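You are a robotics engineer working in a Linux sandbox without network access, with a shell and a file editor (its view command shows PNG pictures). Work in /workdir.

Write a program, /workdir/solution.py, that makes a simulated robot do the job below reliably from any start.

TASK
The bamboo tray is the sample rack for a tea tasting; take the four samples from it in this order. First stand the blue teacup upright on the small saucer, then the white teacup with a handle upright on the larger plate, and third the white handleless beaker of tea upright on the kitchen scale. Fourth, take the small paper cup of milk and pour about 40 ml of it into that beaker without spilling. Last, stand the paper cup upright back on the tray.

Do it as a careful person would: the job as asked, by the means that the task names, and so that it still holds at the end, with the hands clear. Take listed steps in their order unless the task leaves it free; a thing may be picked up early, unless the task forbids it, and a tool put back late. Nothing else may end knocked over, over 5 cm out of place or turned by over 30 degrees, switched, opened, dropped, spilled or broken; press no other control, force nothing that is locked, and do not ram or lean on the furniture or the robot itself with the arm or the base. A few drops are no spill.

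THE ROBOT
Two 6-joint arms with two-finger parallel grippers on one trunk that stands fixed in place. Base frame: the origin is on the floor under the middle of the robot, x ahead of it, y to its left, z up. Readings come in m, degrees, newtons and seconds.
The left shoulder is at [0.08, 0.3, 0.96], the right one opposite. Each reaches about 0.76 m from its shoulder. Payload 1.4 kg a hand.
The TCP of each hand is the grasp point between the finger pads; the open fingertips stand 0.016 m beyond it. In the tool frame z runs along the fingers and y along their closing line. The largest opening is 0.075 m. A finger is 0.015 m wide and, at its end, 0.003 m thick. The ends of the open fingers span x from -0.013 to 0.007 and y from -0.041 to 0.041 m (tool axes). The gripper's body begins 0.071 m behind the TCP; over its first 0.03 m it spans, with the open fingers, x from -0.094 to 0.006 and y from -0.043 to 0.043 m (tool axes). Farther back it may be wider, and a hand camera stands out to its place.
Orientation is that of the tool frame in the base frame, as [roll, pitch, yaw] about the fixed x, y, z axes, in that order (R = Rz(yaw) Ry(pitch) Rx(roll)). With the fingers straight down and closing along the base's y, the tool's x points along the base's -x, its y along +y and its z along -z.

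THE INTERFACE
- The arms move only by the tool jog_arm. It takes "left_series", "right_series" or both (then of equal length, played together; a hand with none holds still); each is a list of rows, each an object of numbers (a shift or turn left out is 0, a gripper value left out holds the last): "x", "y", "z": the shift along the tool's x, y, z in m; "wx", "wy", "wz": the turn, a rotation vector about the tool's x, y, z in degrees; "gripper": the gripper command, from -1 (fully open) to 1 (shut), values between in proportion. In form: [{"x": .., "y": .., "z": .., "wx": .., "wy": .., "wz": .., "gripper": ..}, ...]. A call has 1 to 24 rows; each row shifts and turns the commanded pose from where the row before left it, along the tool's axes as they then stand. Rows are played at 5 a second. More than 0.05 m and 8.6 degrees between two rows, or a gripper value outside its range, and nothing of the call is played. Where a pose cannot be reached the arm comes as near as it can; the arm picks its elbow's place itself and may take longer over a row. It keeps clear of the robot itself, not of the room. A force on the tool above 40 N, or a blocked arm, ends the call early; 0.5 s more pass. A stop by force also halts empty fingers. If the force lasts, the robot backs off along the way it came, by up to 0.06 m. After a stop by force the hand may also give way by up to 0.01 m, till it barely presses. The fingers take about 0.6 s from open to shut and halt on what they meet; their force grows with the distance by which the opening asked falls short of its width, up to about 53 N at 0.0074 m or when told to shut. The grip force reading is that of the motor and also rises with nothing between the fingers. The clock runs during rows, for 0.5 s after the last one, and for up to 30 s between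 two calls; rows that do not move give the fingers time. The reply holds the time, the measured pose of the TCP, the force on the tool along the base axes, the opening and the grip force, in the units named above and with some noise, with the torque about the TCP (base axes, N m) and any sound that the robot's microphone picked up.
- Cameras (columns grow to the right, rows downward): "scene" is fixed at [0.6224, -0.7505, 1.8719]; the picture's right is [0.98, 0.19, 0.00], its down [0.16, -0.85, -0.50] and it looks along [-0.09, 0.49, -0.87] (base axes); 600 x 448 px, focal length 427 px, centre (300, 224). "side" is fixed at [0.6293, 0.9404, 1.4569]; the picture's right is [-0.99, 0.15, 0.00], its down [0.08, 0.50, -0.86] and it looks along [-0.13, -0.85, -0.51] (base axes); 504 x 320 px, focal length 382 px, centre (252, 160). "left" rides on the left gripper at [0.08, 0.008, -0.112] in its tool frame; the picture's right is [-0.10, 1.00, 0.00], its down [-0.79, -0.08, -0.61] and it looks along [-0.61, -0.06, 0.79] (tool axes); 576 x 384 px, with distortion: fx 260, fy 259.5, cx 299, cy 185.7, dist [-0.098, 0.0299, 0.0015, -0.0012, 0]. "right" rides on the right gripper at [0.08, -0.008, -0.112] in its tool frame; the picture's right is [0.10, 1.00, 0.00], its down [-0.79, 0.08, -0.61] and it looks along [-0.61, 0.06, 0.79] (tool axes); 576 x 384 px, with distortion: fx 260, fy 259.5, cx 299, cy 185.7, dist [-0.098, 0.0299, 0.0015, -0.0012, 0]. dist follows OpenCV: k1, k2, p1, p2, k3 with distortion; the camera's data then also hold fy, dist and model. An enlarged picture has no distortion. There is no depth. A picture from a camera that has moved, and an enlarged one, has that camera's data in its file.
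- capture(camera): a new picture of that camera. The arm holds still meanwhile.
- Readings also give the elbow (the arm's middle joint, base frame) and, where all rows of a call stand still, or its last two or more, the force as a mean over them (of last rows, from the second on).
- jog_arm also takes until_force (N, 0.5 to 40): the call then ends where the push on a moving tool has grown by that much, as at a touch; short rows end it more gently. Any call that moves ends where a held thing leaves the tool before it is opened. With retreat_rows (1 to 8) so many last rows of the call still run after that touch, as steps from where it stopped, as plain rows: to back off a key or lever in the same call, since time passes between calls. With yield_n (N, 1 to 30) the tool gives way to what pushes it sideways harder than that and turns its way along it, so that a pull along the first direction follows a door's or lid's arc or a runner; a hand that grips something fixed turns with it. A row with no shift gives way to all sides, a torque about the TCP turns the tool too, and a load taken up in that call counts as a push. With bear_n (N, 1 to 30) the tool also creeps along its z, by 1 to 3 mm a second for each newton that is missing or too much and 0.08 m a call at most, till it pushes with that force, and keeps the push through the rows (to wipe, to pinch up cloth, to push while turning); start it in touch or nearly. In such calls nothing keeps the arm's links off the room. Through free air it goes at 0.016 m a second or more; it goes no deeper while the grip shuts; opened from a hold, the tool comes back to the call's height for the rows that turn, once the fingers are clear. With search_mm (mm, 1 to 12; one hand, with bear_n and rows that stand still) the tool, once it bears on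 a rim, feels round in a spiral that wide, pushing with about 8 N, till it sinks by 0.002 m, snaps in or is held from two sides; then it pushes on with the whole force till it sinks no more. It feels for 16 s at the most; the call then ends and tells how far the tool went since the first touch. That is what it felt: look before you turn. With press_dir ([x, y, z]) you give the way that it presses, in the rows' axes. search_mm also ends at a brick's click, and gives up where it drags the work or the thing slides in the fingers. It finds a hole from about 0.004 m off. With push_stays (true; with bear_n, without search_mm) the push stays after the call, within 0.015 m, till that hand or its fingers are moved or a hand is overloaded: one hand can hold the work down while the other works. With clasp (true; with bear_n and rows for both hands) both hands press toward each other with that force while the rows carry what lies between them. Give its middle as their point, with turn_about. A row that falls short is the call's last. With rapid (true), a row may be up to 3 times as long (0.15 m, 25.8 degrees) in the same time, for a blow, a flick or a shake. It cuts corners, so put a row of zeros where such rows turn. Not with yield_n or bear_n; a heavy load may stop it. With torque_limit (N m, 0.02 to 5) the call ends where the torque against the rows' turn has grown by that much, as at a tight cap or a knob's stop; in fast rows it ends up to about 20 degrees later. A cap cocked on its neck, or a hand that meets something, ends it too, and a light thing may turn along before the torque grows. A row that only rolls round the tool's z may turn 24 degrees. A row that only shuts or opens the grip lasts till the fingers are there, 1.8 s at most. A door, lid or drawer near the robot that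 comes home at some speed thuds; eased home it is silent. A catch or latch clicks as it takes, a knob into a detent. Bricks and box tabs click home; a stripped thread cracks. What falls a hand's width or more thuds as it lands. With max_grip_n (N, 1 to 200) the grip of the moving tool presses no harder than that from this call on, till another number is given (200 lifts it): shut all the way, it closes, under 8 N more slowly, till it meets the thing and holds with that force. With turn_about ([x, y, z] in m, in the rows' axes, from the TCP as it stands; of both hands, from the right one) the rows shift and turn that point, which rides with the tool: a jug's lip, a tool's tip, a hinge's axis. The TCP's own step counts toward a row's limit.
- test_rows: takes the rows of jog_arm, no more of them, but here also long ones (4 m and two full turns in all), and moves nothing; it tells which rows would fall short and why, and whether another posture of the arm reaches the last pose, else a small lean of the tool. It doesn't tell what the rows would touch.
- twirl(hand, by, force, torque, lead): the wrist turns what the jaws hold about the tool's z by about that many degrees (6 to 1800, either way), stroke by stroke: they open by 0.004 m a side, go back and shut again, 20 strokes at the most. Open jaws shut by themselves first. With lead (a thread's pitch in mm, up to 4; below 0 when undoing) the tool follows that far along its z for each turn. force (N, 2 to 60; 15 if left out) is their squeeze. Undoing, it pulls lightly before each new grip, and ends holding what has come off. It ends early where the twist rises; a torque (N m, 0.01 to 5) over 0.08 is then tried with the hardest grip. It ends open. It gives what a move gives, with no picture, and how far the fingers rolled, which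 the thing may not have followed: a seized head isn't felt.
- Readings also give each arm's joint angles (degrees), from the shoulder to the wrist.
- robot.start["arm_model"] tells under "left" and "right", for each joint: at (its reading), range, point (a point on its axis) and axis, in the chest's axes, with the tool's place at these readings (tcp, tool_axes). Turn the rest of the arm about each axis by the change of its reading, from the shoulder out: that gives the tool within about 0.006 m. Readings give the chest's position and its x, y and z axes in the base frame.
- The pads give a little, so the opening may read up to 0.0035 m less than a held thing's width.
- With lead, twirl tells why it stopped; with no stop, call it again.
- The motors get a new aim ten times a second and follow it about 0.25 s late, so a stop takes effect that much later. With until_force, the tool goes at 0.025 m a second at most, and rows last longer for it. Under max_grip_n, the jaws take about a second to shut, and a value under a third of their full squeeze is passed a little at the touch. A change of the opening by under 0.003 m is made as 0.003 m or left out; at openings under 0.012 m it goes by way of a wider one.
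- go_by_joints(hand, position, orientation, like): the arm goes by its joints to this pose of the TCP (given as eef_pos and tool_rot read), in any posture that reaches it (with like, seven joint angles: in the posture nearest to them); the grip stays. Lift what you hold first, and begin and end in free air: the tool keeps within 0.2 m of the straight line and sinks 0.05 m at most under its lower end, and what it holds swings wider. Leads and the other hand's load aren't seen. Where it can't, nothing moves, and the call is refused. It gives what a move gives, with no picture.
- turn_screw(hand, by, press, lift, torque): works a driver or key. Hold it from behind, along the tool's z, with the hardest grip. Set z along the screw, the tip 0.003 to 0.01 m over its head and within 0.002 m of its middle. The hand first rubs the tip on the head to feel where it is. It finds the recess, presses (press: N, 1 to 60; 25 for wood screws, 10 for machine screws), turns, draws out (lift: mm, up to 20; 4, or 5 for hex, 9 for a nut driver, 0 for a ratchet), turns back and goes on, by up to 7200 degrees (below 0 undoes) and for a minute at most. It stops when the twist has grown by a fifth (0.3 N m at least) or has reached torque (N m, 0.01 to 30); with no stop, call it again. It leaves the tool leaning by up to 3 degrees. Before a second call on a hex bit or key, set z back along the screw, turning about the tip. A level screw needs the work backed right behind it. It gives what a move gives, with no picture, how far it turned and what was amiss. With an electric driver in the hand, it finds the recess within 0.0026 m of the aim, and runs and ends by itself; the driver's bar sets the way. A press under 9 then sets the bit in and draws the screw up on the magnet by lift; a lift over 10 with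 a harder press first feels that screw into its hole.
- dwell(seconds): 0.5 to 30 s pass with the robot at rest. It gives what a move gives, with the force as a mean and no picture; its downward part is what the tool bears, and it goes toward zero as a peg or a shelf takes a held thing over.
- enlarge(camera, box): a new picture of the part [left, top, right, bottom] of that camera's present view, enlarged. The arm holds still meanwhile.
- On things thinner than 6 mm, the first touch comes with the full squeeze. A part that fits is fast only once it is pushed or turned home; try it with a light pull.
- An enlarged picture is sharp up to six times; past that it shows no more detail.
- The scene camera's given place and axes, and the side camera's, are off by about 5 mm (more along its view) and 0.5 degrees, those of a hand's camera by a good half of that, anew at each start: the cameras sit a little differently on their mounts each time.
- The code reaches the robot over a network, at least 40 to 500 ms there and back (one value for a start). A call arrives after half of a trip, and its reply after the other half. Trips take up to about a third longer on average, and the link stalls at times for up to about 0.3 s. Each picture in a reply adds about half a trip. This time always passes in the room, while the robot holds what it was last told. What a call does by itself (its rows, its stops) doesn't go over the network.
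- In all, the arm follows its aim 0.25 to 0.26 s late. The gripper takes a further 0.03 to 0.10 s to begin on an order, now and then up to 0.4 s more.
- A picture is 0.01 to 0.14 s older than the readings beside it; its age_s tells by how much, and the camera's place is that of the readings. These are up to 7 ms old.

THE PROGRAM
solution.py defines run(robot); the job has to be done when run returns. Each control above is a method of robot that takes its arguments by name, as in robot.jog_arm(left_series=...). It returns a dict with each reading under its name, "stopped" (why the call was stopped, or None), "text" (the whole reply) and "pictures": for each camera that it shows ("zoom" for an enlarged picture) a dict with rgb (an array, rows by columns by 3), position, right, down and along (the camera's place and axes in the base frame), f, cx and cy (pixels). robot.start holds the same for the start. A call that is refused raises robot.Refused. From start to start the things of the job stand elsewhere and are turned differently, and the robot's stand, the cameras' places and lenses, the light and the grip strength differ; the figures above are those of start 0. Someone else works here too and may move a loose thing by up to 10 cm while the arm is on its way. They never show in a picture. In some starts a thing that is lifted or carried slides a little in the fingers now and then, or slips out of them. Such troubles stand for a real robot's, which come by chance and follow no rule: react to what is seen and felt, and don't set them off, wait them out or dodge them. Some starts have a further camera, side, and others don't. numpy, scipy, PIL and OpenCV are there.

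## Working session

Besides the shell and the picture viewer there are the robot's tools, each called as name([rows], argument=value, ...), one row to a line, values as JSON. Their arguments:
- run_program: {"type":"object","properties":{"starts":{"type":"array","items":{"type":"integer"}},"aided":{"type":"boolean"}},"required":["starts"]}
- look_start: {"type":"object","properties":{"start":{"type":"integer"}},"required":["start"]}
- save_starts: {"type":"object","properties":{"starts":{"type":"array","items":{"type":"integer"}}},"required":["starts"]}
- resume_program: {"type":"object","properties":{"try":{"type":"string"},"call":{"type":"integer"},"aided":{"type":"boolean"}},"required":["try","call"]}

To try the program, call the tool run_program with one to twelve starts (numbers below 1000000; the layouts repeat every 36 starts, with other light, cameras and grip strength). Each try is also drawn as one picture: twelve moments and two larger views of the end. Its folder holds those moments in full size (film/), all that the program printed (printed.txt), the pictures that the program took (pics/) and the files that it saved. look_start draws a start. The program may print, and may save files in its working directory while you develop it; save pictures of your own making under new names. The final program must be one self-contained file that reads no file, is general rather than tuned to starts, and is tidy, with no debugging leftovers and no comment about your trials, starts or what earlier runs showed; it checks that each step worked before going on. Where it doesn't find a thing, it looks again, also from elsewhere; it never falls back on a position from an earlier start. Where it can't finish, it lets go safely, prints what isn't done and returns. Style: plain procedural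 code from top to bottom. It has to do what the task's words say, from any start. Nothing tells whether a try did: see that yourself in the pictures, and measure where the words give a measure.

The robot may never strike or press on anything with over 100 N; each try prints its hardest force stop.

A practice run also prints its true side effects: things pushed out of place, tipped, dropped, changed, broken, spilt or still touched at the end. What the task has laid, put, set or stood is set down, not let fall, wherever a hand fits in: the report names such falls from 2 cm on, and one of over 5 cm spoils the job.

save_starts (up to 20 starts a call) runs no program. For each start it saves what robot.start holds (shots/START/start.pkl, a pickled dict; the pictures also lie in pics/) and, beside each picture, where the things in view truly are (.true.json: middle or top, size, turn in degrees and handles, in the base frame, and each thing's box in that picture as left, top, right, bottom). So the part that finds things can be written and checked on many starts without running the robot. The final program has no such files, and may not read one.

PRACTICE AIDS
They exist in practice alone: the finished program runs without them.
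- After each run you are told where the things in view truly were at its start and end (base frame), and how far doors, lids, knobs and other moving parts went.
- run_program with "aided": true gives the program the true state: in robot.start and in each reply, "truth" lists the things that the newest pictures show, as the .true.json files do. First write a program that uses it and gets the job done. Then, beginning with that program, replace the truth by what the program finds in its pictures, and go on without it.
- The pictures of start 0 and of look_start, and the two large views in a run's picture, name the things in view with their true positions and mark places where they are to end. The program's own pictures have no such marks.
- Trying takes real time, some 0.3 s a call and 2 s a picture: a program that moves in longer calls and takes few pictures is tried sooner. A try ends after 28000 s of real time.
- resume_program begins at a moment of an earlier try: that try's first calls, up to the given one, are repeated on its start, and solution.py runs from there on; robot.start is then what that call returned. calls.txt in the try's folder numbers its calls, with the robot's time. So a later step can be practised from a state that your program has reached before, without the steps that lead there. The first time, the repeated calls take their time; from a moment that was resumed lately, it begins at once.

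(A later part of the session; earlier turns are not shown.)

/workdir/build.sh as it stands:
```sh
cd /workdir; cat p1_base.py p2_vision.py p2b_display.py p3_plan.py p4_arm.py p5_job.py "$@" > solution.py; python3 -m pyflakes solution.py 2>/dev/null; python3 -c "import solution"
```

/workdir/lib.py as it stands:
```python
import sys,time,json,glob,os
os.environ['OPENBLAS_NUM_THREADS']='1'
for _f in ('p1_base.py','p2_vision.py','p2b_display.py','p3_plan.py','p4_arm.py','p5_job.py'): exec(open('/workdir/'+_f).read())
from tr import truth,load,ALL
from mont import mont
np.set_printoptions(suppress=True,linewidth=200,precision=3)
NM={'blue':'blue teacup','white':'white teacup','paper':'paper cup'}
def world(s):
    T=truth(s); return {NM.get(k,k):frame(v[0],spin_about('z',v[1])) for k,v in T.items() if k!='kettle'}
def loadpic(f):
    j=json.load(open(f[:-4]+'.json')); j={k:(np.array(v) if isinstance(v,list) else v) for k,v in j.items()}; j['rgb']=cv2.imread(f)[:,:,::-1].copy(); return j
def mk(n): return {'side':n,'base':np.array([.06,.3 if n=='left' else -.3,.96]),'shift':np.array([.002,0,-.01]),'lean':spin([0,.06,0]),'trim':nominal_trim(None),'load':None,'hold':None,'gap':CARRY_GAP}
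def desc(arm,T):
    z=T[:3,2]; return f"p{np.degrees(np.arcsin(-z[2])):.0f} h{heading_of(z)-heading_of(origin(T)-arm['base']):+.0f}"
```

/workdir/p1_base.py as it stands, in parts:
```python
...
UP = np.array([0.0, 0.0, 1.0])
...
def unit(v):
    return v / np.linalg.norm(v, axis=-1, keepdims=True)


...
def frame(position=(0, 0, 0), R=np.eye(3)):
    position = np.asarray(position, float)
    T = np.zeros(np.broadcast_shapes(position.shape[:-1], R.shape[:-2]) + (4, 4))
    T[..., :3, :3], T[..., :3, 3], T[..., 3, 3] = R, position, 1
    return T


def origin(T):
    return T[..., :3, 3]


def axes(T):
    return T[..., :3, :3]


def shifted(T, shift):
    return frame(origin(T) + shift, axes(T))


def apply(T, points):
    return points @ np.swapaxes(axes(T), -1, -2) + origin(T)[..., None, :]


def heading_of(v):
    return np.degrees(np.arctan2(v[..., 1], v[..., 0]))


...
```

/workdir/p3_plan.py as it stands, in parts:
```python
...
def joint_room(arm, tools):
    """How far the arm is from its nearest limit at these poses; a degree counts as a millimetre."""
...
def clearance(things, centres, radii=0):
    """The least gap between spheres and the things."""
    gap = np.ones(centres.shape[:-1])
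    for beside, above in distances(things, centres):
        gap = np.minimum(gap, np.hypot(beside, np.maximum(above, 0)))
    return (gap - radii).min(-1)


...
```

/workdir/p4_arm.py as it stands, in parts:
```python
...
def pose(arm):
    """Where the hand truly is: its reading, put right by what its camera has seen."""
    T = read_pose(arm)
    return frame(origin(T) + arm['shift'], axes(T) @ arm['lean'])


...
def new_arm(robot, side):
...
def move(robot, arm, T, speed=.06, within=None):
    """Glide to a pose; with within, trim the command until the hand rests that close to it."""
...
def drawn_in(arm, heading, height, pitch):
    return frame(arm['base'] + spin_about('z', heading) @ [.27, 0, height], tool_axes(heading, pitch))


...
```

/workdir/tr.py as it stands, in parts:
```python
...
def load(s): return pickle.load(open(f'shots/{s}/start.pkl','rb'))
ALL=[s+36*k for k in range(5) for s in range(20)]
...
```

View /workdir/v/a.png

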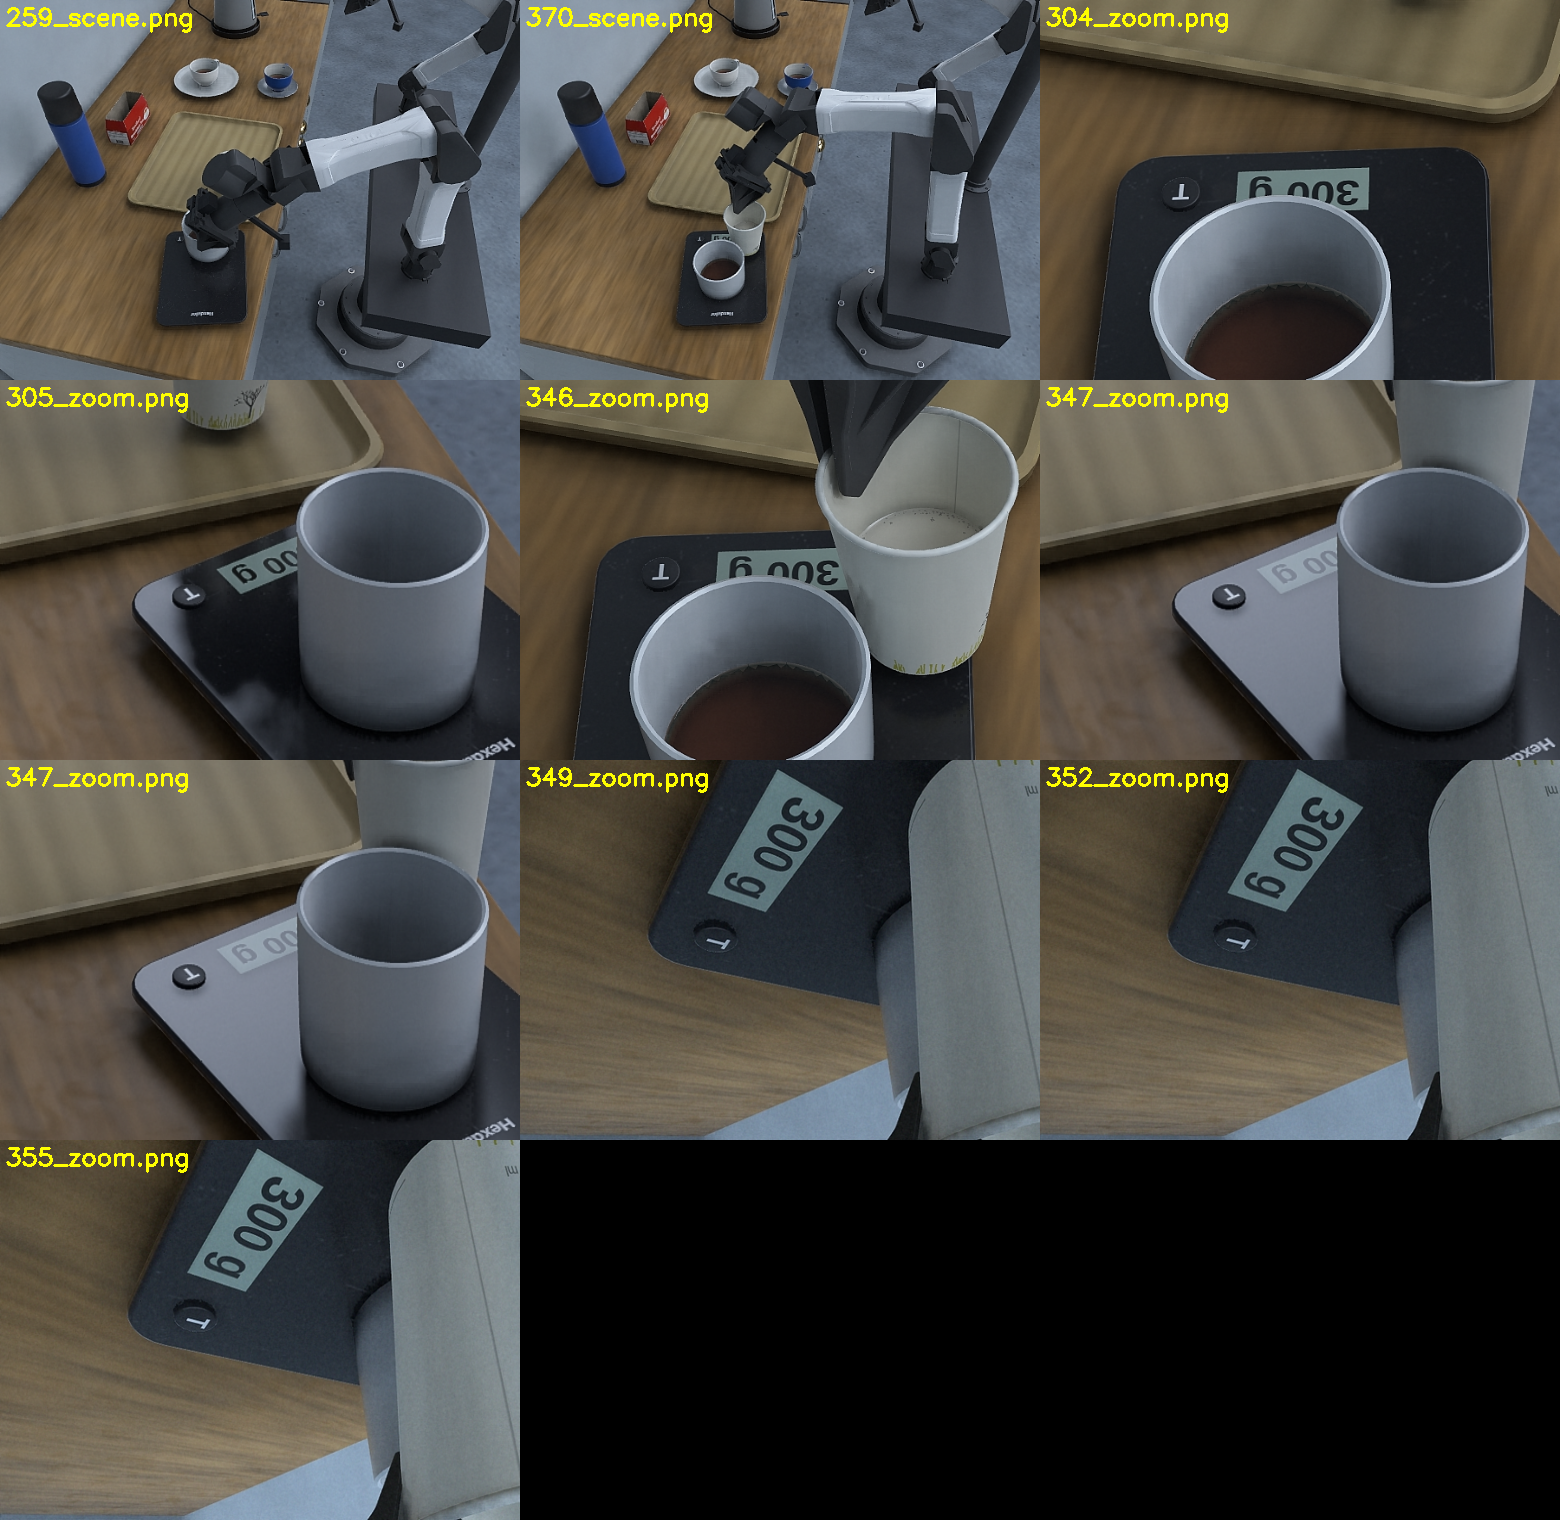

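```bash
cd /workdir; cat > c10.py <<'E'
exec(open('lib.py').read())
def hidden(scale,off,cam):
    b=frame(origin(scale)+axes(scale)@[off[0],off[1],.018])
    pts=apply(scale,np.array([[x,y,.018] for x in (-.027,-.01,.01) for y in(-.078,-.094)]))
    lines=pts[:,None]+np.arange(0,.25,.003)[None,:,None]*unit(cam-pts)[:,None]
    return clearance({'beaker':b},lines).min()
for s in sorted(ALL,key=lambda s:(s%36,s)):
    st=load(s); W=world(s); sc=W['scale']
    c=np.array(st['pictures']['scene']['position']); d=np.array(st['pictures']['side']['position']) if 'side' in st['pictures'] else None
    print(s,s%36,origin(sc)[:2].round(2),round(heading_of(sc[:3,0])),c.round(2),[round(hidden(sc,(0,o),c)*1000) for o in (.022,.035,.05)],d.round(2) if d is not None else None,[round(hidden(sc,(0,o),d)*1000) for o in (.022,.035,.05)] if d is not None else '')
E
python3 c10.py
```

```text
0 0 [0.65 0.37] -4 [ 0.62 -0.75  1.87] [54, 67, 82] [0.63 0.94 1.46] [0, 0, 0]
36 0 [0.65 0.37] -4 [ 0.5  -0.91  1.7 ] [54, 67, 82] [0.71 0.95 1.41] [0, 0, 0]
72 0 [0.65 0.37] -4 [ 0.12 -0.67  1.84] [54, 67, 82] [0.74 0.96 1.34] [0, 0, 0]
108 0 [0.65 0.37] -4 [0.85 0.81 1.62] [0, 6, 18] [0.4  1.31 1.45] [0, 0, 0]
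144 0 [0.65 0.37] -4 [ 0.87 -0.9   1.61] [54, 67, 82] [0.37 0.97 1.33] [0, 0, 2]
1 1 [0.73 0.43] 124 [0.61 1.12 1.98] [54, 67, 82] [0.65 1.75 1.7 ] [54, 67, 82]
37 1 [0.73 0.43] 124 [0.8  0.89 1.67] [54, 67, 82] [0.47 1.4  1.47] [54, 67, 82]
73 1 [0.73 0.43] 124 [ 0.49 -0.71  1.76] [13, 21, 32] [0.29 1.01 1.43] [48, 61, 75]
109 1 [0.73 0.43] 124 [ 0.3  -0.68  1.75] [0, 7, 15] [0.58 1.06 1.4 ] [54, 67, 82]
145 1 [0.73 0.43] 124 [ 0.33 -0.5   1.91] [0, 6, 17] [0.38 1.06 1.34] [53, 66, 81]
2 2 [0.59 0.42] -46 [0.68 0.8  1.79] [17, 29, 43] [0.61 1.37 1.55] [13, 22, 32]
38 2 [0.59 0.42] -46 [ 0.86 -0.69  1.71] [54, 67, 82] [0.69 1.06 1.33] [1, 9, 17]
74 2 [0.59 0.42] -46 [ 0.59 -0.53  1.92] [54, 67, 82] [0.62 1.36 1.56] [12, 21, 31]
110 2 [0.59 0.42] -46 [0.27 0.69 1.85] [53, 66, 81] [0.7  1.04 1.39] [0, 7, 15]
146 2 [0.59 0.42] -46 [0.7  0.96 1.58] [0, 10, 21] [0.23 1.7  1.73] [34, 45, 58]
3 3 [0.52 0.44] -109 [0.32 0.83 1.73] [54, 67, 82] [0.87 1.39 1.38] [52, 65, 80]
39 3 [0.52 0.44] -109 [0.76 0.92 1.62] [47, 60, 74] [0.5  1.42 1.38] [54, 67, 82]
75 3 [0.52 0.44] -109 [0.22 0.67 1.85] [54, 67, 82] [0.71 1.02 1.46] [52, 65, 80]
111 3 [0.52 0.44] -109 [0.43 0.84 1.76] [54, 67, 82] [0.75 1.34 1.58] [53, 66, 81]
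147 3 [0.52 0.44] -109 [0.86 1.25 1.74] [51, 64, 78] [0.39 1.06 1.33] [54, 67, 82]
4 4 [0.6  0.44] 59 [ 0.03 -0.71  1.68] [54, 67, 82] [0.39 1.01 1.48] [0, 0, 11]
40 4 [0.6  0.44] 59 [0.13 0.62 1.87] [6, 17, 30] [0.76 1.   1.47] [37, 49, 63]
76 4 [0.6  0.44] 59 [ 0.79 -0.78  2.23] [54, 67, 82] [0.59 1.07 1.31] [19, 29, 41]
112 4 [0.6  0.44] 59 [ 0.86 -0.52  1.95] [54, 67, 82] [0.58 1.02 1.49] [16, 27, 39]
148 4 [0.6  0.44] 59 [ 0.72 -0.82  1.74] [54, 67, 82] [0.65 1.05 1.37] [25, 36, 49]
5 5 [0.62 0.43] 126 [0.77 0.93 2.2 ] [54, 67, 82] [ 0.71 -0.95  1.53] [30, 41, 53]
41 5 [0.62 0.43] 126 [ 0.64 -0.66  1.93] [26, 36, 48] [0.78 1.09 1.27] [54, 67, 82]
77 5 [0.62 0.43] 126 [ 0.7  -0.77  1.8 ] [30, 41, 53] [0.47 1.05 1.5 ] [54, 67, 82]
113 5 [0.62 0.43] 126 [ 0.42 -0.85  1.72] [15, 24, 34] [0.8  1.02 1.49] [54, 67, 82]
149 5 [0.62 0.43] 126 [ 0.5  -0.92  1.62] [20, 29, 40] [0.7  1.05 1.48] [54, 67, 82]
6 6 [0.5  0.43] 89 [0.16 0.58 1.86] [16, 28, 42] [0.5  0.98 1.45] [48, 61, 76]
42 6 [0.5  0.43] 89 [0.2  0.81 1.64] [13, 24, 38] [0.63 1.03 1.26] [54, 67, 82]
78 6 [0.5  0.43] 89 [0.34 1.26 2.34] [42, 55, 69] [0.85 0.98 1.27] [54, 67, 82]
114 6 [0.5  0.43] 89 [0.55 0.76 1.79] [51, 64, 79] [0.53 1.65 1.78] [52, 65, 80]
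150 6 [0.5  0.43] 89 [0.79 0.87 1.59] [54, 67, 82] [0.67 1.74 1.52] [54, 67, 82]
7 7 [0.62 0.4 ] -68 [ 0.41 -0.83  1.63] [54, 67, 82] [0.64 1.35 1.44] [38, 49, 63]
43 7 [0.62 0.4 ] -68 [ 0.53 -1.18  1.73] [54, 67, 82] [0.7  0.96 1.48] [28, 39, 51]
79 7 [0.62 0.4 ] -68 [ 0.69 -0.56  1.91] [54, 67, 82] [0.5  1.03 1.28] [45, 58, 72]
115 7 [0.62 0.4 ] -68 [ 0.31 -0.51  1.92] [54, 67, 82] [0.68 1.3  1.59] [35, 47, 60]
151 7 [0.62 0.4 ] -68 [ 0.1  -0.53  1.82] [54, 67, 82] [0.5  1.   1.39] [46, 58, 72]
8 8 [0.43 0.51] 2 [0.78 0.8  1.81] [22, 34, 48] [0.64 1.41 1.54] [0, 0, 0]
44 8 [0.43 0.51] 2 [0.73 0.91 1.7 ] [7, 18, 31] [0.78 1.74 1.75] [0, 0, 0]
80 8 [0.43 0.51] 2 [0.81 0.85 2.23] [28, 41, 55] [0.57 1.09 1.41] [0, 0, 0]
116 8 [0.43 0.51] 2 [0.78 0.7  1.9 ] [33, 46, 60] [0.42 1.06 1.47] [0, 0, 0]
152 8 [0.43 0.51] 2 [0.68 0.9  1.73] [8, 20, 33] [0.15 1.73 1.73] [0, 0, 0]
9 9 [0.5  0.45] 14 [0.49 0.71 1.88] [25, 37, 51] [0.58 1.39 1.52] [0, 0, 0]
45 9 [0.5  0.45] 14 [0.55 0.79 1.81] [17, 29, 43] [0.87 1.35 1.51] [0, 0, 5]
81 9 [0.5  0.45] 14 [0.83 0.78 1.76] [24, 36, 50] [0.7  1.43 1.36] [0, 0, 0]
117 9 [0.5  0.45] 14 [0.69 0.9  1.67] [4, 15, 28] [0.73 1.42 1.36] [0, 0, 0]
153 9 [0.5  0.45] 14 [0.58 0.84 1.76] [12, 23, 36] [0.74 1.38 1.5 ] [0, 0, 0]
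10 10 [0.49 0.45] -42 [0.12 0.5  1.94] [54, 67, 82] [0.61 1.07 1.4 ] [0, 0, 6]
46 10 [0.49 0.45] -42 [0.44 0.86 1.76] [23, 35, 49] [0.41 1.74 1.74] [15, 24, 35]
82 10 [0.49 0.45] -42 [ 0.71 -0.85  1.62] [54, 67, 82] [0.86 1.04 1.34] [0, 0, 0]
118 10 [0.49 0.45] -42 [0.62 0.94 1.67] [1, 12, 24] [0.27 1.73 1.73] [23, 33, 45]
154 10 [0.49 0.45] -42 [ 0.5  -0.77  1.76] [54, 67, 82] [0.43 1.07 1.38] [15, 24, 34]
11 11 [0.7  0.32] 113 [0.18 0.55 1.83] [14, 25, 39] [0.69 0.96 1.29] [54, 67, 82]
47 11 [0.7  0.32] 113 [ 0.11 -0.57  1.84] [0, 4, 14] [0.55 0.97 1.29] [54, 67, 82]
83 11 [0.7  0.32] 113 [0.24 0.52 1.87] [18, 30, 44] [0.53 0.95 1.37] [54, 67, 82]
119 11 [0.7  0.32] 113 [ 0.35 -0.6   1.91] [15, 24, 35] [0.75 0.9  1.47] [54, 67, 82]
155 11 [0.7  0.32] 113 [0.17 0.55 1.82] [12, 24, 37] [0.42 0.94 1.36] [49, 62, 77]
12 12 [0.45 0.41] -167 [ 0.56 -1.22  1.79] [0, 0, 0] [0.6  1.06 1.34] [54, 67, 82]
48 12 [0.45 0.41] -167 [ 0.69 -0.85  1.7 ] [0, 0, 0] [0.79 1.04 1.28] [54, 67, 82]
84 12 [0.45 0.41] -167 [ 0.6  -0.92  2.15] [0, 0, 0] [0.5  1.05 1.38] [54, 67, 82]
120 12 [0.45 0.41] -167 [ 0.32 -0.82  1.73] [0, 0, 0] [0.58 1.35 1.6 ] [54, 67, 82]
156 12 [0.45 0.41] -167 [0.71 0.95 1.6 ] [54, 67, 82] [ 0.62 -1.01  1.38] [0, 0, 0]
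13 13 [0.71 0.37] 109 [ 0.13 -0.46  1.91] [1, 9, 20] [0.54 0.99 1.28] [52, 65, 80]
49 13 [0.71 0.37] 109 [ 0.77 -1.02  2.01] [45, 57, 71] [0.45 0.92 1.47] [45, 58, 72]
85 13 [0.71 0.37] 109 [-0.04 -0.79  2.06] [5, 12, 22] [0.66 0.97 1.34] [54, 67, 82]
121 13 [0.71 0.37] 109 [ 0.63 -0.84  1.7 ] [39, 51, 64] [0.63 0.92 1.48] [54, 67, 82]
157 13 [0.71 0.37] 109 [0.58 0.8  1.69] [49, 62, 77] [0.14 1.59 1.7 ] [48, 61, 76]
14 14 [0.57 0.5 ] -17 [ 0.15 -0.47  1.89] [54, 67, 82] [0.47 1.15 1.26] [0, 0, 0]
50 14 [0.57 0.5 ] -17 [0.71 0.91 1.76] [6, 16, 29] [0.61 1.46 1.49] [0, 0, 0]
86 14 [0.57 0.5 ] -17 [ 0.75 -0.72  1.75] [54, 67, 82] [0.47 1.14 1.3 ] [0, 0, 0]
122 14 [0.57 0.5 ] -17 [0.64 0.91 1.78] [8, 19, 32] [0.76 1.45 1.47] [0, 0, 0]
158 14 [0.57 0.5 ] -17 [ 0.83 -0.76  1.67] [54, 67, 82] [0.83 1.06 1.46] [0, 0, 0]
15 15 [0.57 0.45] 84 [ 0.7  -0.85  1.7 ] [54, 67, 82] [0.83 1.03 1.27] [54, 67, 82]
51 15 [0.57 0.45] 84 [-0.1   0.6   2.19] [6, 17, 29] [0.43 0.98 1.5 ] [30, 42, 55]
87 15 [0.57 0.45] 84 [0.49 0.65 1.92] [39, 52, 67] [0.77 1.03 1.3 ] [54, 67, 82]
123 15 [0.57 0.45] 84 [ 0.78 -0.82  1.72] [54, 67, 82] [0.53 1.05 1.33] [42, 54, 69]
159 15 [0.57 0.45] 84 [0.59 0.79 1.81] [45, 58, 73] [0.78 1.69 1.75] [53, 66, 81]
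16 16 [0.65 0.4 ] -116 [ 0.21 -0.92  2.07] [47, 60, 74] [0.68 1.01 1.4 ] [54, 67, 82]
52 16 [0.65 0.4 ] -116 [ 0.82 -0.76  1.69] [18, 28, 40] [0.8  0.97 1.43] [54, 67, 82]
88 16 [0.65 0.4 ] -116 [0.67 0.76 1.81] [54, 67, 82] [0.53 1.39 1.4 ] [54, 67, 82]
124 16 [0.65 0.4 ] -116 [0.58 0.79 1.79] [54, 67, 82] [0.71 1.69 1.72] [54, 67, 82]
160 16 [0.65 0.4 ] -116 [ 0.15 -0.68  1.77] [51, 64, 79] [0.77 1.34 1.48] [54, 67, 82]
17 17 [0.46 0.43] 72 [ 0.72 -0.65  1.89] [54, 67, 82] [0.46 1.01 1.51] [33, 45, 59]
53 17 [0.46 0.43] 72 [ 0.51 -0.73  1.84] [54, 67, 82] [0.69 1.04 1.39] [51, 64, 79]
89 17 [0.46 0.43] 72 [ 0.77 -0.95  2.09] [54, 67, 82] [0.67 1.04 1.41] [50, 63, 78]
125 17 [0.46 0.43] 72 [0.74 0.77 1.83] [54, 67, 82] [0.7  1.39 1.45] [48, 61, 76]
161 17 [0.46 0.43] 72 [0.76 0.96 2.13] [54, 67, 82] [0.71 1.04 1.37] [52, 65, 80]
18 18 [0.57 0.42] -100 [ 0.48 -0.72  1.86] [48, 61, 75] [0.79 1.03 1.28] [47, 59, 74]
54 18 [0.57 0.42] -100 [ 0.39 -0.62  1.94] [51, 64, 79] [0.62 1.02 1.43] [53, 66, 81]
90 18 [0.57 0.42] -100 [0.83 0.74 1.81] [32, 44, 58] [0.78 1.36 1.45] [52, 64, 79]
126 18 [0.57 0.42] -100 [0.56 0.66 1.93] [52, 65, 80] [0.82 1.02 1.27] [45, 57, 71]
162 18 [0.57 0.42] -100 [0.68 0.65 1.93] [43, 55, 70] [0.77 1.3  1.61] [51, 64, 79]
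19 19 [0.51 0.52] -105 [0.59 0.88 1.74] [50, 63, 78] [0.72 1.77 1.64] [54, 67, 82]
55 19 [0.51 0.52] -105 [ 0.82 -0.61  1.77] [23, 34, 46] [0.48 1.09 1.35] [54, 67, 82]
91 19 [0.51 0.52] -105 [0.79 0.61 1.92] [27, 39, 53] [0.47 1.09 1.33] [54, 67, 82]
127 19 [0.51 0.52] -105 [0.66 1.13 1.97] [52, 65, 80] [0.6  1.08 1.36] [53, 66, 81]
163 19 [0.51 0.52] -105 [ 0.79 -1.37  2.07] [32, 44, 58] [0.54 1.05 1.45] [54, 67, 82]
```

```bash
cd /workdir; cat pours.py; for r in 015 019 022 023; do python3 pours.py $r 2>/dev/null | cut -c1-260; done; cat start0/pics/*.true.json 2>/dev/null | head -60; cat shots/0/pics/*scene*.true.json | head -150
```

```text
import glob,re,sys
for d in sorted(sum([glob.glob(f'runs/{a}_*') for a in sys.argv[1:]],[])):
    o=[];last=None
    try: L=open(d+'/log.txt').read().splitlines()
    except: continue
    for l in L:
        m=re.search(r'tip ([\d.]+) (?:tw\d+ )?is ([\d.]+)',l)
        if m and float(m[1])>36.01: o.append(f'| {float(m[1]):.0f}/{float(m[2]):.0f}')
        if m and float(m[1])==0: o.append('v')
        m=re.search(r'glance (\w+) (\w+)',l)
        if m and m[2]!='None': o.append(m[2])
    print(d[5:],*o)
015_start16 300 300 | 43/43 300 | 49/49 300 | 54/54 300 | 59/59 300 | 64/63 308 310 310 | 67/68 332 335 336 336 | 68/68 338 338 | 68/69 341 341 v 341
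015_start17
015_start18 300 300 | 43/43 300 | 49/48 300 | 54/54 300 | 59/58 300 | 64/63 316 319 323 323 | 66/66 328 329 331 331 | 67/67 335 336 336 | 68/67 340 342 344 344 v 344
015_start19 300 300 | 43/42 300 | 49/49 300 | 54/54 300 | 59/58 299 303 302 303 303 | 63/63 315 320 322 327 327 | 65/64 328 328 | 66/66 330 334 336 338 341 339 v 338 341 341
015_start8 300 300 | 43/42 v 300 | 49/48 v 300 | 54/54 v 300 | 59/58 v 300 | 64/63 v 314 310 310 | 67/66 v 329 329 | 69/69 v 343 343
015_start9 300 300 | 43/42 v 300 | 49/48 v 300 | 54/54 v 300 | 59/58 v 300 | 64/63 v 319 319 | 66/66 v 329 329 | 68/68 v 340 340
019_start17 300 300 | 43/42 300 | 49/48 300 | 54/54 300 | 59/58 300 | 64/63 319 322 322 | 66/65 334 335 335 | 67/66 335 | 67/67 344 345 345 v 345
019_start74 300 300 v 300 | 43/42 300 | 49/48 300 | 54/53 300 | 59/58 300 | 64/63 312 315 315 | 67/66 330 331 331 | 68/68 334 336 337 337 | 68/68 339 339 v 339
019_start76 300 300 | 43/43 300 | 49/48 300 | 54/54 300 | 59/58 300 | 64/63 307 310 314 314 | 67/66 325 331 331 | 68/68 333 333 | 69/69 339 342 343 344 348 348 v 348
019_start91 500 249 300 300 | 43/43 300 | 49/49 300 | 54/54 300 | 59/58 301 304 304 | 63/63 316 318 320 322 324 325 v 330 330 | 64/64 330 | 66/65 330 | 67/66 331 331 | 68/68 337 341 341 v 339 342 342
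022_start180 300 300 300 | 43/42 300 300 300 | 49/49 299 300 300 300 | 54/54 300 300 300 | 59/58 297 300 302 306 306 306 | 63/63 307 316 320 322 326 326 326 | 65/65 323 329 331 332 334 338 v 334 338 338 338
022_start181 300 300 300 | 43/43 300 300 300 | 49/49 300 300 300 | 54/54 300 300 300 | 59/59 300 300 300 | 64/63 301 310 312 315 315 315 | 67/66 319 328 330 333 333 334 334 334 | 68/67 332 335 339 v 337 339 339 339
022_start190 300 300 300 | 43/43 300 300 300 | 49/49 300 300 300 | 54/54 300 300 300 | 59/59 v 301 301 301 | 63/63 v 314 314 314 | 67/66 v 330 330 330 330 330 330 | 60/60 330 330 330 | 61/61 330 330 330 | 62/62 330 330 330 | 64/63 330 330 330 | 65/65 v 331 331
022_start191 300 300 300 | 43/43 300 300 300 | 49/49 300 300 300 | 54/54 300 300 300 | 59/59 298 302 303 303 303 | 63/63 310 322 325 328 328 328 | 65/65 327 331 335 335 335 | 66/66 333 335 337 337 337 | 67/67 335 342 v 347 347 347
022_start192 300 300 300 | 43/42 300 300 300 | 49/49 300 300 300 | 54/54 300 300 300 | 59/58 300 300 300 | 64/63 302 v 314 315 313 315 315 315 | 67/66 v 327 329 329 329 | 68/68 v 336 335 336 336 336 | 69/69 337 v 342 343 343 343
022_start193 300 300 300 | 43/43 300 300 300 | 49/48 300 300 300 | 54/53 300 300 300 | 59/58 300 300 300 | 64/63 298 305 306 309 311 312 315 315 315 | 67/67 316 326 329 333 333 333 | 68/68 330 335 336 336 336 | 69/68 336 339 v 341 343 343 343
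022_start194 300 300 300 | 43/42 300 300 300 | 49/48 300 300 300 | 54/54 300 300 300 | 59/58 300 300 300 | 64/63 307 320 323 328 328 328 | 65/65 327 332 334 334 335 337 338 v 339 341 341 341
022_start195 300 300 300 | 43/42 300 300 300 | 49/48 300 300 300 | 54/54 300 300 300 | 59/58 300 300 300 | 64/63 307 317 319 321 322 323 323 324 324 325 325 325 | 65/65 326 330 333 332 336 333 334 335 335 337 337 339 v 342 343 343 343
023_start182
023_start183 300 300 300 | 43/43 300 300 300 | 49/49 300 300 300 | 54/54 300 300 300 | 59/59 300 300 300 | 64/63 306 316 318 319 322 322 322 | 66/66 322 326 330 328 330 330 330 | 67/67 331 336 340 v 340 340 340
023_start184 300 300 300 | 43/42 300 300 300 | 49/49 300 300 300 | 54/54 300 300 300 | 59/59 297 298 299 302 302 302 | 63/63 301 307 310 312 313 314 317 317 317 | 66/66 316 326 329 330 331 332 332 332 | 67/67 332 334 335 335 339 v 336 339 339 339
023_start185 300 300 300 | 43/42 300 300 300 | 49/48 300 300 300 | 54/53 300 300 300 | 59/58 300 300 300 | 64/63 303 314 317 318 319 320 320 321 324 324 324 | 66/65 323 326 328 329 329 331 330 331 335 335 335 | 66/66 332 333 335 335 335 | 68/67 332 335 335 335
023_start187 300 300 300 | 43/43 300 300 300 | 49/49 300 300 300 | 54/54 300 300 300 | 59/59 298 299 301 305 305 305 | 63/63 308 318 320 323 323 323 | 65/65 322 327 329 330 331 332 333 334 335 337 v 340 340 340
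023_start189 300 300 300 | 43/43 v 300 300 300 | 49/48 v 300 300 300 | 54/54 v 300 300 300 | 59/59 v 300 300 300 | 64/63 v 318 318 318 | 66/66 v 332 332 332 | 59/59 v 332 332 332 | 60/60 v 332 332 332 | 61/60 v 332 332 332 | 62/62 v 332 332 332 | 63/63 v 332 3
023_start190
023_start192 300 300 300 | 43/43 300 300 300 | 49/49 300 300 300 | 54/54 300 300 300 | 59/59 300 300 300 | 64/63 302 311 313 316 316 316 | 67/67 318 327 330 331 331 331 | 68/68 329 334 337 v 342 343 343 343
023_start195 300 300 300 | 43/43 300 300 300 | 49/48 300 300 300 | 54/54 300 300 300 | 59/58 300 300 300 | 64/63 305 318 322 324 326 327 329 330 330 330 | 65/64 327 331 331 331 | 66/66 328 332 333 333 337 v 336 337 337 337
023_start196 300 300 300 | 43/43 300 300 300 | 49/49 300 300 300 | 54/54 300 300 300 | 59/58 300 300 300 | 64/63 299 304 305 308 305 308 308 308 | 68/67 315 325 329 329 329 | 69/69 329 337 v 343 344 344 341 344 344 344
{"time_s": 0.0, "things": [{"name": "teacup", "centre": [0.5, -0.122, 0.947], "size": [0.112, 0.086, 0.062], "yaw": -90.0, "tilt": 0, "foot_top_z": [0.916, 0.978], "handles": [[0.5, -0.174, 0.956]], "box": [282, 160, 317, 201]}, {"name": "saucer", "centre": [0.44, -0.416, 0.918], "size": [0.124, 0.121, 0.016], "yaw": -84.0, "tilt": 0, "foot_top_z": [0.91, 0.926], "box": [223, 264, 276, 313]}, {"name": "teacup", "centre": [0.65, -0.122, 0.947], "size": [0.112, 0.086, 0.062], "yaw": -90.0, "tilt": 0, "foot_top_z": [0.916, 0.978], "handles": [[0.65, -0.174, 0.956]], "box": [340, 169, 375, 211]}, {"name": "side plate", "centre": [0.666, -0.452, 0.92], "size": [0.2, 0.197, 0.02], "yaw": 138.0, "tilt": 0, "foot_top_z": [0.91, 0.93], "box": [299, 278, 388, 366]}, {"name": "china beaker", "centre": [0.65, 0.06, 0.955], "size": [0.094, 0.092, 0.078], "yaw": 90.0, "tilt": 0,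 "foot_top_z": [0.916, 0.994], "box": [347, 116, 384, 159]}, {"name": "kitchen scale", "centre": [0.654, 0.374, 0.919], "size": [0.17, 0.22, 0.018], "yaw": -4.0, "tilt": 0, "foot_top_z": [0.91, 0.928], "box": [344, 44, 407, 99]}, {"name": "small paper cup", "centre": [0.5, 0.06, 0.965], "size": [0.078, 0.078, 0.098], "yaw": 90.0, "tilt": 0, "foot_top_z": [0.916, 1.014], "box": [297, 104, 327, 147]}, {"name": "bamboo tray", "centre": [0.58, -0.03, 0.918], "size": [0.362, 0.318, 0.016], "yaw": 90.0, "tilt": 0, "foot_top_z": [0.91, 0.926], "box": [265, 113, 396, 233]}, {"name": "left crockery cupboard door", "centre": [0.427, 0.254, 0.51], "handles": [[0.378, 0.076, 0.747]], "moves": "turns", "axis": [0.0, 0.0, -1.0], "pivot": [0.418, 0.479, 0.509], "now": 0.0, "shut_open": [0.0, 108.0]}, {"name": "kitchen scale tare button", "centre": [0.703, 0.284, 0.929], "handles": [[0.703, 0.284, 0.931]], "moves": "slides", "axis": [0.0, 0.0, -1.0], "now": -0.0, "shut_open": [0.0, 0.002]}, {"name": "right crockery cupboard door", "centre": [0.427, -0.194, 0.51], "handles": [[0.378, -0.017, 0.747]], "moves": "turns", "axis": [0.0, 0.0, 1.0], "pivot": [0.418, -0.418, 0.509], "now": 0.0, "shut_open": [0.0, 108.0]}]}
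```

View /workdir/runs/023_start196/film.png

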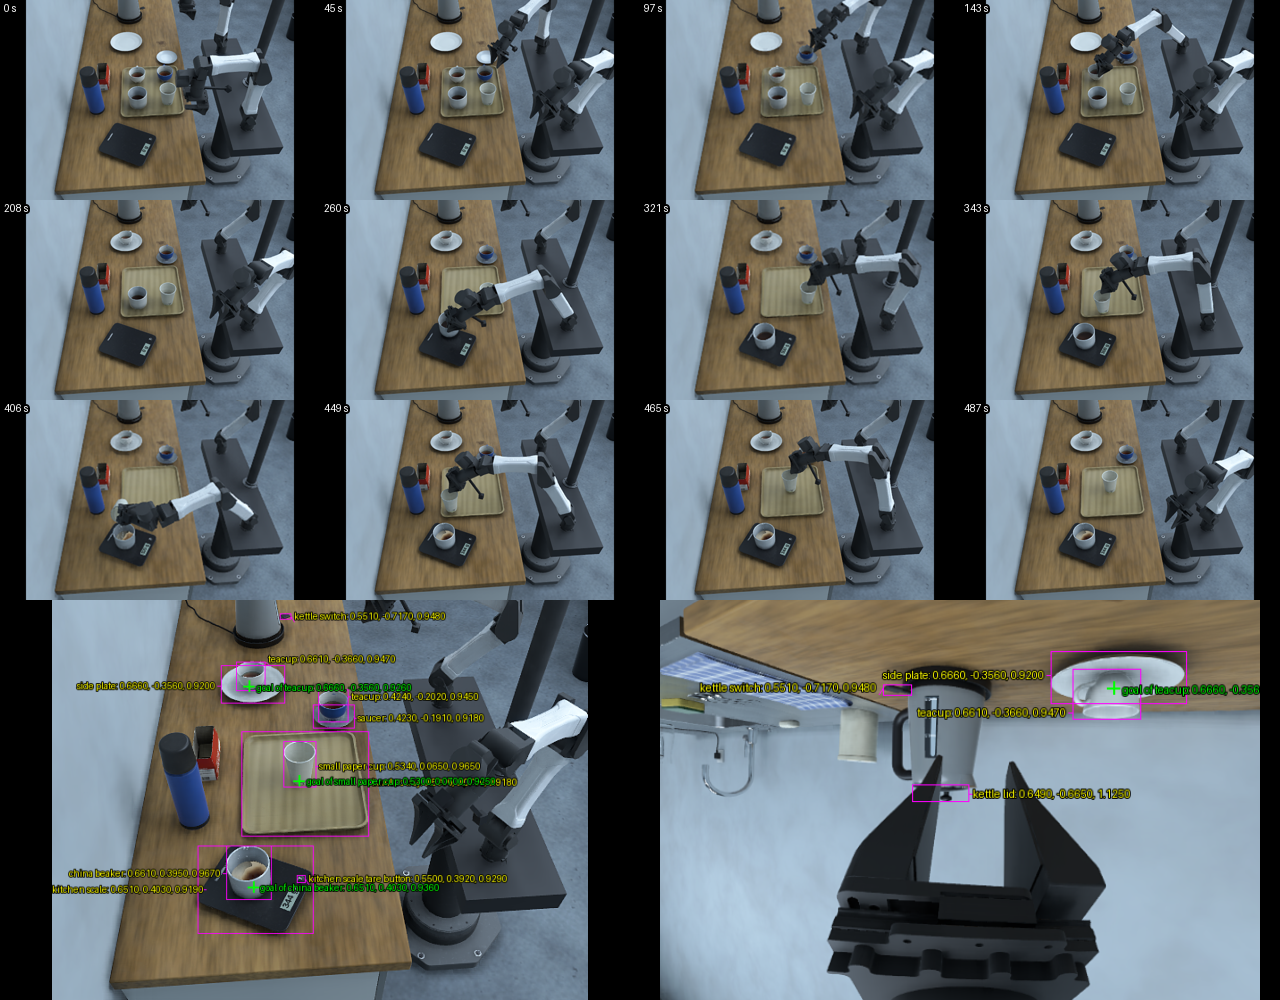

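```bash
cd /workdir; d=runs/023_start182; cat $d/printed.txt | head -40; head -5 $d/calls.txt; grep -n -i "reach" $d/calls.txt | head; grep -rn -i "out of reach" runs/00*/printed.txt runs/01*/printed.txt | cut -c1-420 | head -12
```

```text
rejected scale 41
Interrupted: the scale may have been moved.
[231] PUT BACK
Interrupted: the left arm stopped short: out of reach.
[258] PUT BACK
Interrupted: the left arm stopped short: out of reach.
[260] PUT BACK
Interrupted: the left arm stopped short: out of reach.
[263] PUT BACK
Interrupted: the left arm stopped short: out of reach.
[267] PUT BACK
Interrupted: the left arm stopped short: out of reach.
[304] PUT BACK
Interrupted: the beaker's place is out of reach.
[305] PUT BACK
Interrupted: the beaker's place is out of reach.
[306] PUT BACK
Interrupted: the beaker's place is out of reach.
[307] PUT BACK
Interrupted: the beaker's place is out of reach.
[308] PUT BACK
Interrupted: the beaker's place is out of reach.
[309] PUT BACK
Interrupted: the beaker's place is out of reach.
[310] PUT BACK
Interrupted: the beaker's place is out of reach.
[311] PUT BACK
Interrupted: the beaker's place is out of reach.
[312] PUT BACK
Interrupted: the beaker's place is out of reach.
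lost ['beaker'] 60
lost ['beaker'] 61
lost ['beaker'] 62
lost ['beaker'] 63
lost ['beaker'] 64
Interrupted: the right arm has no clear way.
Interrupted: the right arm has no clear way.
The scale gained 0 g of milk.
Not done: the beaker is not in its place on the scale.
Not done: the paper cup is not in its place on the tray.
1 1.8 s jog_arm
2 3.4 s jog_arm
3 7.9 s jog_arm
4 8.4 s capture
5 10.6 s jog_arm
runs/002_start0/printed.txt:23:left hand out of reach, approached as far as the arm can: row 4 (row 4: joint 4 at its end (1 is at the shoulder); short by 0.01 m and 0.0 degrees)
runs/002_start0/printed.txt:32:right hand out of reach, approached as far as the arm can: row 4 (row 4: joint 4 at its end (1 is at the shoulder); short by 0.009 m and 0.0 degrees)
runs/002_start0/printed.txt:36:chest axes: [[1.0, 0.0, 0.0], [0.0, 1.0, 0.0], [0.0, 0.0, 1.0]] [] ['stopped', 'text', 't', 'left_eef_pos', 'left_tool_rot', 'left_contact_force', 'left_torque', 'left_width', 'left_gripper_force', 'left_joint angles', 'left_elbow', 'left hand out of reach, approached as far as the arm can', 'right_eef_pos', 'right_tool_rot', 'right_contact_force', 'right_torque', 'right_width', 'right_
runs/006_start0/printed.txt:33:left hand out of reach, approached as far as the arm can: row 10 (row 10: the arm can't take that pose from this posture; short by 0.005 m and 0.0 degrees)
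runs/006_start0/printed.txt:54:left hand out of reach, approached as far as the arm can: row 1 (row 1: the arm can't take that pose from this posture; short by 0.004 m and 0.0 degrees)
runs/006_start0/printed.txt:75:left hand out of reach, approached as far as the arm can: row 2 (row 2: the arm can't take that pose from this posture; short by 0.01 m and 2.0 degrees)
runs/006_start0/printed.txt:201:left hand out of reach, approached as far as the arm can: row 8 (row 8: the arm is stretched; short by 0.003 m and 4.0 degrees)
runs/006_start0/printed.txt:226:left hand out of reach, approached as far as the arm can: row 5 (row 5: the arm is stretched; short by 0.002 m and 3.0 degrees)
runs/009_start0/printed.txt:90:    raise RuntimeError(f"the {arm['side']} arm stopped short: {reply['stopped'] or 'out of reach'}")
runs/009_start0/printed.txt:91:RuntimeError: the left arm stopped short: out of reach
runs/010_start0/printed.txt:51:    raise RuntimeError(f"the {arm['side']} arm stopped short: {reply['stopped'] or 'out of reach'}")
runs/010_start0/printed.txt:52:RuntimeError: the left arm stopped short: out of reach
```

```bash
cd /workdir; d=runs/023_start182; awk '/PICK beaker/{f=1} f' $d/log.txt | cut -c1-200 | sed -n 30,130p
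```

```text
[222 350s]    step [621 380 939] miss [-2 -1  0] w7.3
[223 350s]   sight ov37 beaker d [0 0 0] tilt [ 0.2 -0. ] q0.89 s0.78 
[223 350s]  hold l room 49 p[ 612  421 1006] pitch 36 lag[ -9  -1 -36] r[-0.6  6.  -0. ] w7.3 cup[619 379 939] tilt 0.2 true[624 387 936] 4
[224 353s]    step [615 400 938] miss [-1 -2  1] w7.3
[225 353s]   in_place ov38 scale None q1.00 s0.35 [ 0 -1  0]
[226 356s]    step [609 417 938] miss [-1 -2  1] w7.3
[227 357s]    step [602 435 938] miss [-1 -1  2] w7.3
[228 357s]   in_place ov39 scale None q1.00 s0.27 [ 1 -1 -3]
[229 360s]   z 917 922 933 936 936 935 934 935 937 941 945 951 950 953 947 938 938 938 939 939
[230 360s]   in_place ov40 scale None q1.00 s0.27 [ 1 -1 -2]
[231 360s]   sight ov41 scale d [-1 -3  0] tilt [0.2 0.9] q1.00 s0.19 REJECTED
[231 360s] PUT BACK
[232 360s] survey ov42 lost [] tray[-9 -5] paper[-6 -6] plate[-11  -4] sauce[-12   1] scale[-7 -3] blue [-10  -9] white[-8 -9]
[236 368s]    step [601 434 957] miss [0 0 3] w6.8
[237 368s]   sight ov43 beaker d [ 5  1 -1] tilt [ 0.4 -3. ] q0.90 s0.80 
[237 368s]  hold l room 51 p[ 589  475 1026] pitch 36 lag[ -8  -2 -31] r[-1.   5.6  0.3] w6.8 cup[607 435 958] tilt 3.0 true[608 443 953] 7
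[240 374s]    step [607 419 957] miss [ 0 -1  1] w6.7
[242 376s]    step [613 402 957] miss [1 0 1] w6.6
[243 378s]    step [619 384 957] miss [0 1 1] w6.6
[244 380s]    step [624 368 962] miss [2 2 3] w6.6
[245 380s]   sight ov44 beaker d [2 0 0] tilt [-0.4 -1.5] q0.79 s0.80 
[245 380s]  hold l room 30 p[ 618  413 1034] pitch 38 lag[ -9   3 -21] r[-0.2  4.2  1. ] w6.6 cup[628 370 965] tilt 1.6 true[632 381 960] 6
[246 383s]    step [629 350 970] miss [2 2 3] w6.6
[251 389s]    step [633 332 970] miss [ 0  0 -2] w6.6
[252 390s]    step [636 315 968] miss [-1  1  3] w6.6
[255 395s]    step [639 297 963] miss [0 0 3] w6.0
[256 395s]   sight ov45 beaker d [ 8 -2  0] tilt [-1.3 -5.6] q0.75 s0.75 
[256 395s]  hold l room 17 p[ 639  340 1034] pitch 39 lag[ -9   4 -17] r[1.  3.9 0.7] w6.0 cup[647 295 965] tilt 5.8 true[649 306 957] 8
[258 398s] PUT BACK
[259 398s] survey ov46 lost [] tray[-8 -6] paper[-6 -6] plate[-11  -4] sauce[-12   1] scale[-7 -3] blue [-10  -9] white[-8 -9]
[260 401s] PUT BACK
[261 401s] survey ov47 lost [] tray[-8 -6] paper[-6 -6] plate[-11  -4] sauce[-12   1] scale[-7 -3] blue [-10  -9] white[-8 -9]
[262 403s]    step [639 297 963] miss [-4 -4  2] w6.0
[263 405s] PUT BACK
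[264 405s] survey ov48 lost [] tray[-8 -6] paper[-6 -6] plate[-11  -4] sauce[-12   1] scale[-7 -3] blue [-10  -9] white[-8 -9]
[267 411s] PUT BACK
[268 411s] survey ov49 lost [] tray[-9 -6] paper[-6 -6] plate[-11  -4] sauce[-12   1] scale[-7 -3] blue [-10  -9] white[-8 -9]
[270 416s]    step [629 350 970] miss [-1  0  2] w5.5
[271 418s]    step [624 368 962] miss [0 0 1] w5.5
[274 422s]    step [619 384 957] miss [ 1  1 -2] w5.5
[275 424s]    step [613 402 957] miss [-1  1 -2] w5.5
[276 426s]    step [607 419 957] miss [ 1  1 -2] w5.5
[277 427s]    step [601 434 957] miss [-1  1 -3] w5.5
[278 429s]    step [602 435 938] miss [-3  0 -2] w5.5
[279 431s]    step [609 417 938] miss [-5  3 -1] w5.5
[283 436s]    step [615 400 938] miss [ 0 -1 -1] w5.5
[284 438s]    step [621 380 939] miss [ 1  0 -2] w5.5
[285 440s]    step [626 362 946] miss [ 3 -1 -1] w5.5
[286 442s]    step [631 344 951] miss [ 4 -1 -1] w5.5
[287 444s]    step [635 325 949] miss [ 4 -1  0] w5.5
[291 449s]    step [638 306 947] miss [ 0 -1  1] w5.5
[294 454s]    step [641 287 939] miss [1 1 2] w5.5
[296 457s]    step [643 268 935] miss [ 0  0 -1] w5.5
[297 458s]    step [644 249 935] miss [ 1 -1  0] w5.5
[298 460s]    step [645 230 935] miss [ 1 -2  0] w5.5
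[299 462s]    step [645 210 935] miss [ 1 -2  2] w5.5
[304 469s] PUT BACK
[305 469s] survey ov50 lost [] tray[-8 -5] paper[-6 -6] plate[-11  -4] sauce[-12   1] scale[-7 -3] blue [-10  -9] white[-8 -9]
[305 469s] PUT BACK
[306 469s] survey ov51 lost [] tray[-9 -5] paper[-6 -6] plate[-11  -4] sauce[-12   1] scale[-7 -3] blue [-10  -9] white[-8 -9]
[306 469s] PUT BACK
[307 469s] survey ov52 lost [] tray[-9 -5] paper[-6 -6] plate[-11  -4] sauce[-12   1] scale[-7 -3] blue [-10  -9] white[-8 -9]
[307 469s] PUT BACK
[308 469s] survey ov53 lost [] tray[-9 -5] paper[-6 -6] plate[-11  -4] sauce[-12   1] scale[-7 -3] blue [-10  -9] white[-8 -9]
[308 469s] PUT BACK
[309 469s] survey ov54 lost [] tray[-9 -5] paper[-6 -6] plate[-11  -4] sauce[-12   1] scale[-7 -3] blue [-10  -9] white[-8 -9]
[309 469s] PUT BACK
[310 469s] survey ov55 lost [] tray[-9 -5] paper[-6 -6] plate[-11  -4] sauce[-12   1] scale[-7 -3] blue [-10  -9] white[-8 -9]
[310 469s] PUT BACK
[311 469s] survey ov56 lost [] tray[-9 -5] paper[-6 -6] plate[-11  -4] sauce[-12   1] scale[-7 -3] blue [-10  -9] white[-8 -9]
[311 469s] PUT BACK
[312 469s] survey ov57 lost [] tray[-9 -5] paper[-6 -6] plate[-11  -4] sauce[-12   1] scale[-7 -3] blue [-10  -9] white[-8 -9]
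[312 469s] PUT BACK
[313 469s] survey ov58 lost [] tray[-9 -5] paper[-6 -6] plate[-11  -4] sauce[-12   1] scale[-7 -3] blue [-10  -9] white[-8 -9]
[314 469s]   sight ov59 beaker d [10 -2 -5] tilt [-0.8 -8.5] q0.86 s0.78 
[314 469s]  hold l room -18 p[ 650  233 1014] pitch 44 lag[-17   5 -48] r[0.3 5.8 1. ] w5.0 cup[656 188 939] tilt 8.6 true[661 195 930] 10
[321 490s]  lowered miss [ -9   1 -11] l room -29 p[640 235 992] pitch 46 lag[-16   3   3] r[-1.8 -5.5 -0.3] w5.0 cup[644 189 917] tilt 6.7 true[648 197 912] 10
[332 510s] survey ov60 lost ['beaker'] tray[-8 -5] paper[-7 -6] plate[-11  -4] sauce[-11   1] scale[-7 -4] blue [-10  -9] white[-7 -9] beake[ 71 -30]
[333 510s] survey ov61 lost ['beaker'] tray[-8 -5] paper[-7 -6] plate[-11  -4] sauce[-11   1] scale[-7 -4] blue [-10  -9] white[-7 -9] beake[ 71 -30]
[334 510s] survey ov62 lost ['beaker'] tray[-8 -5] paper[-7 -6] plate[-11  -4] sauce[-11   1] scale[-7 -4] blue [-10  -9] white[-7 -9] beake[ 71 -30]
[336 518s] survey ov63 lost ['beaker'] tray[-8 -5] paper[-7 -6] plate[-11  -4] sauce[-11   1] scale[-7 -4] blue [-10  -9] white[-7 -9] beake[ 71 -30]
[341 530s] survey ov64 lost ['beaker'] tray[-8 -5] paper[-7 -6] plate[-11  -4] sauce[-11   1] scale[-7 -4] blue [-10  -9] white[-7 -9] beake[ 71 -30]
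[344 536s] END real 843 blue [2 2 4] t0 white[-10   5   6] t0 beake[ -12 -206  -14] t81 paper[-80  90   6] t0
```

```bash
cd /workdir; mkdir -p old/ctx7; cp p*.py dbg.py sim.py old/ctx7/
cat > x_reach.py <<'E'
def run(robot):
    arm=new_arm(robot,'left')
    move(robot, arm, shifted(pose(arm), max(.99 - pose(arm)[2, 3], 0) * UP), .12)
    move(robot, arm, drawn_in(arm, 0, .2, 40), .12)
    A=shifted(drawn_in(arm, 0, .2, 40),[.3,0,0]); move(robot,arm,A,.12)
    def go(d,n):
        v=axes(arm['command']).T@np.array([d,0,0])
        r=robot.jog_arm(left_series=[dict(zip('xyz',v.tolist()))]*n); arm['reading']=r; arm['command']=shifted(arm['command'],[d*n,0,0])
        print(d*n,'room',round(joint_room(arm,arm['command'])*1000),'cmd',origin(arm['command']).round(3),'read',r['left_eef_pos'],r['left_tool_rot'],r['stopped'],[l for l in r['text'].splitlines() if 'reach' in l or 'command' in l])
    go(0,2); go(.01,4); go(.01,2); go(.01,2); go(.01,2); go(.01,2); go(0,2); go(-.01,2); go(-.01,4); go(-.01,6)
E
sh build.sh x_reach.py
```

```text
(no output)
```

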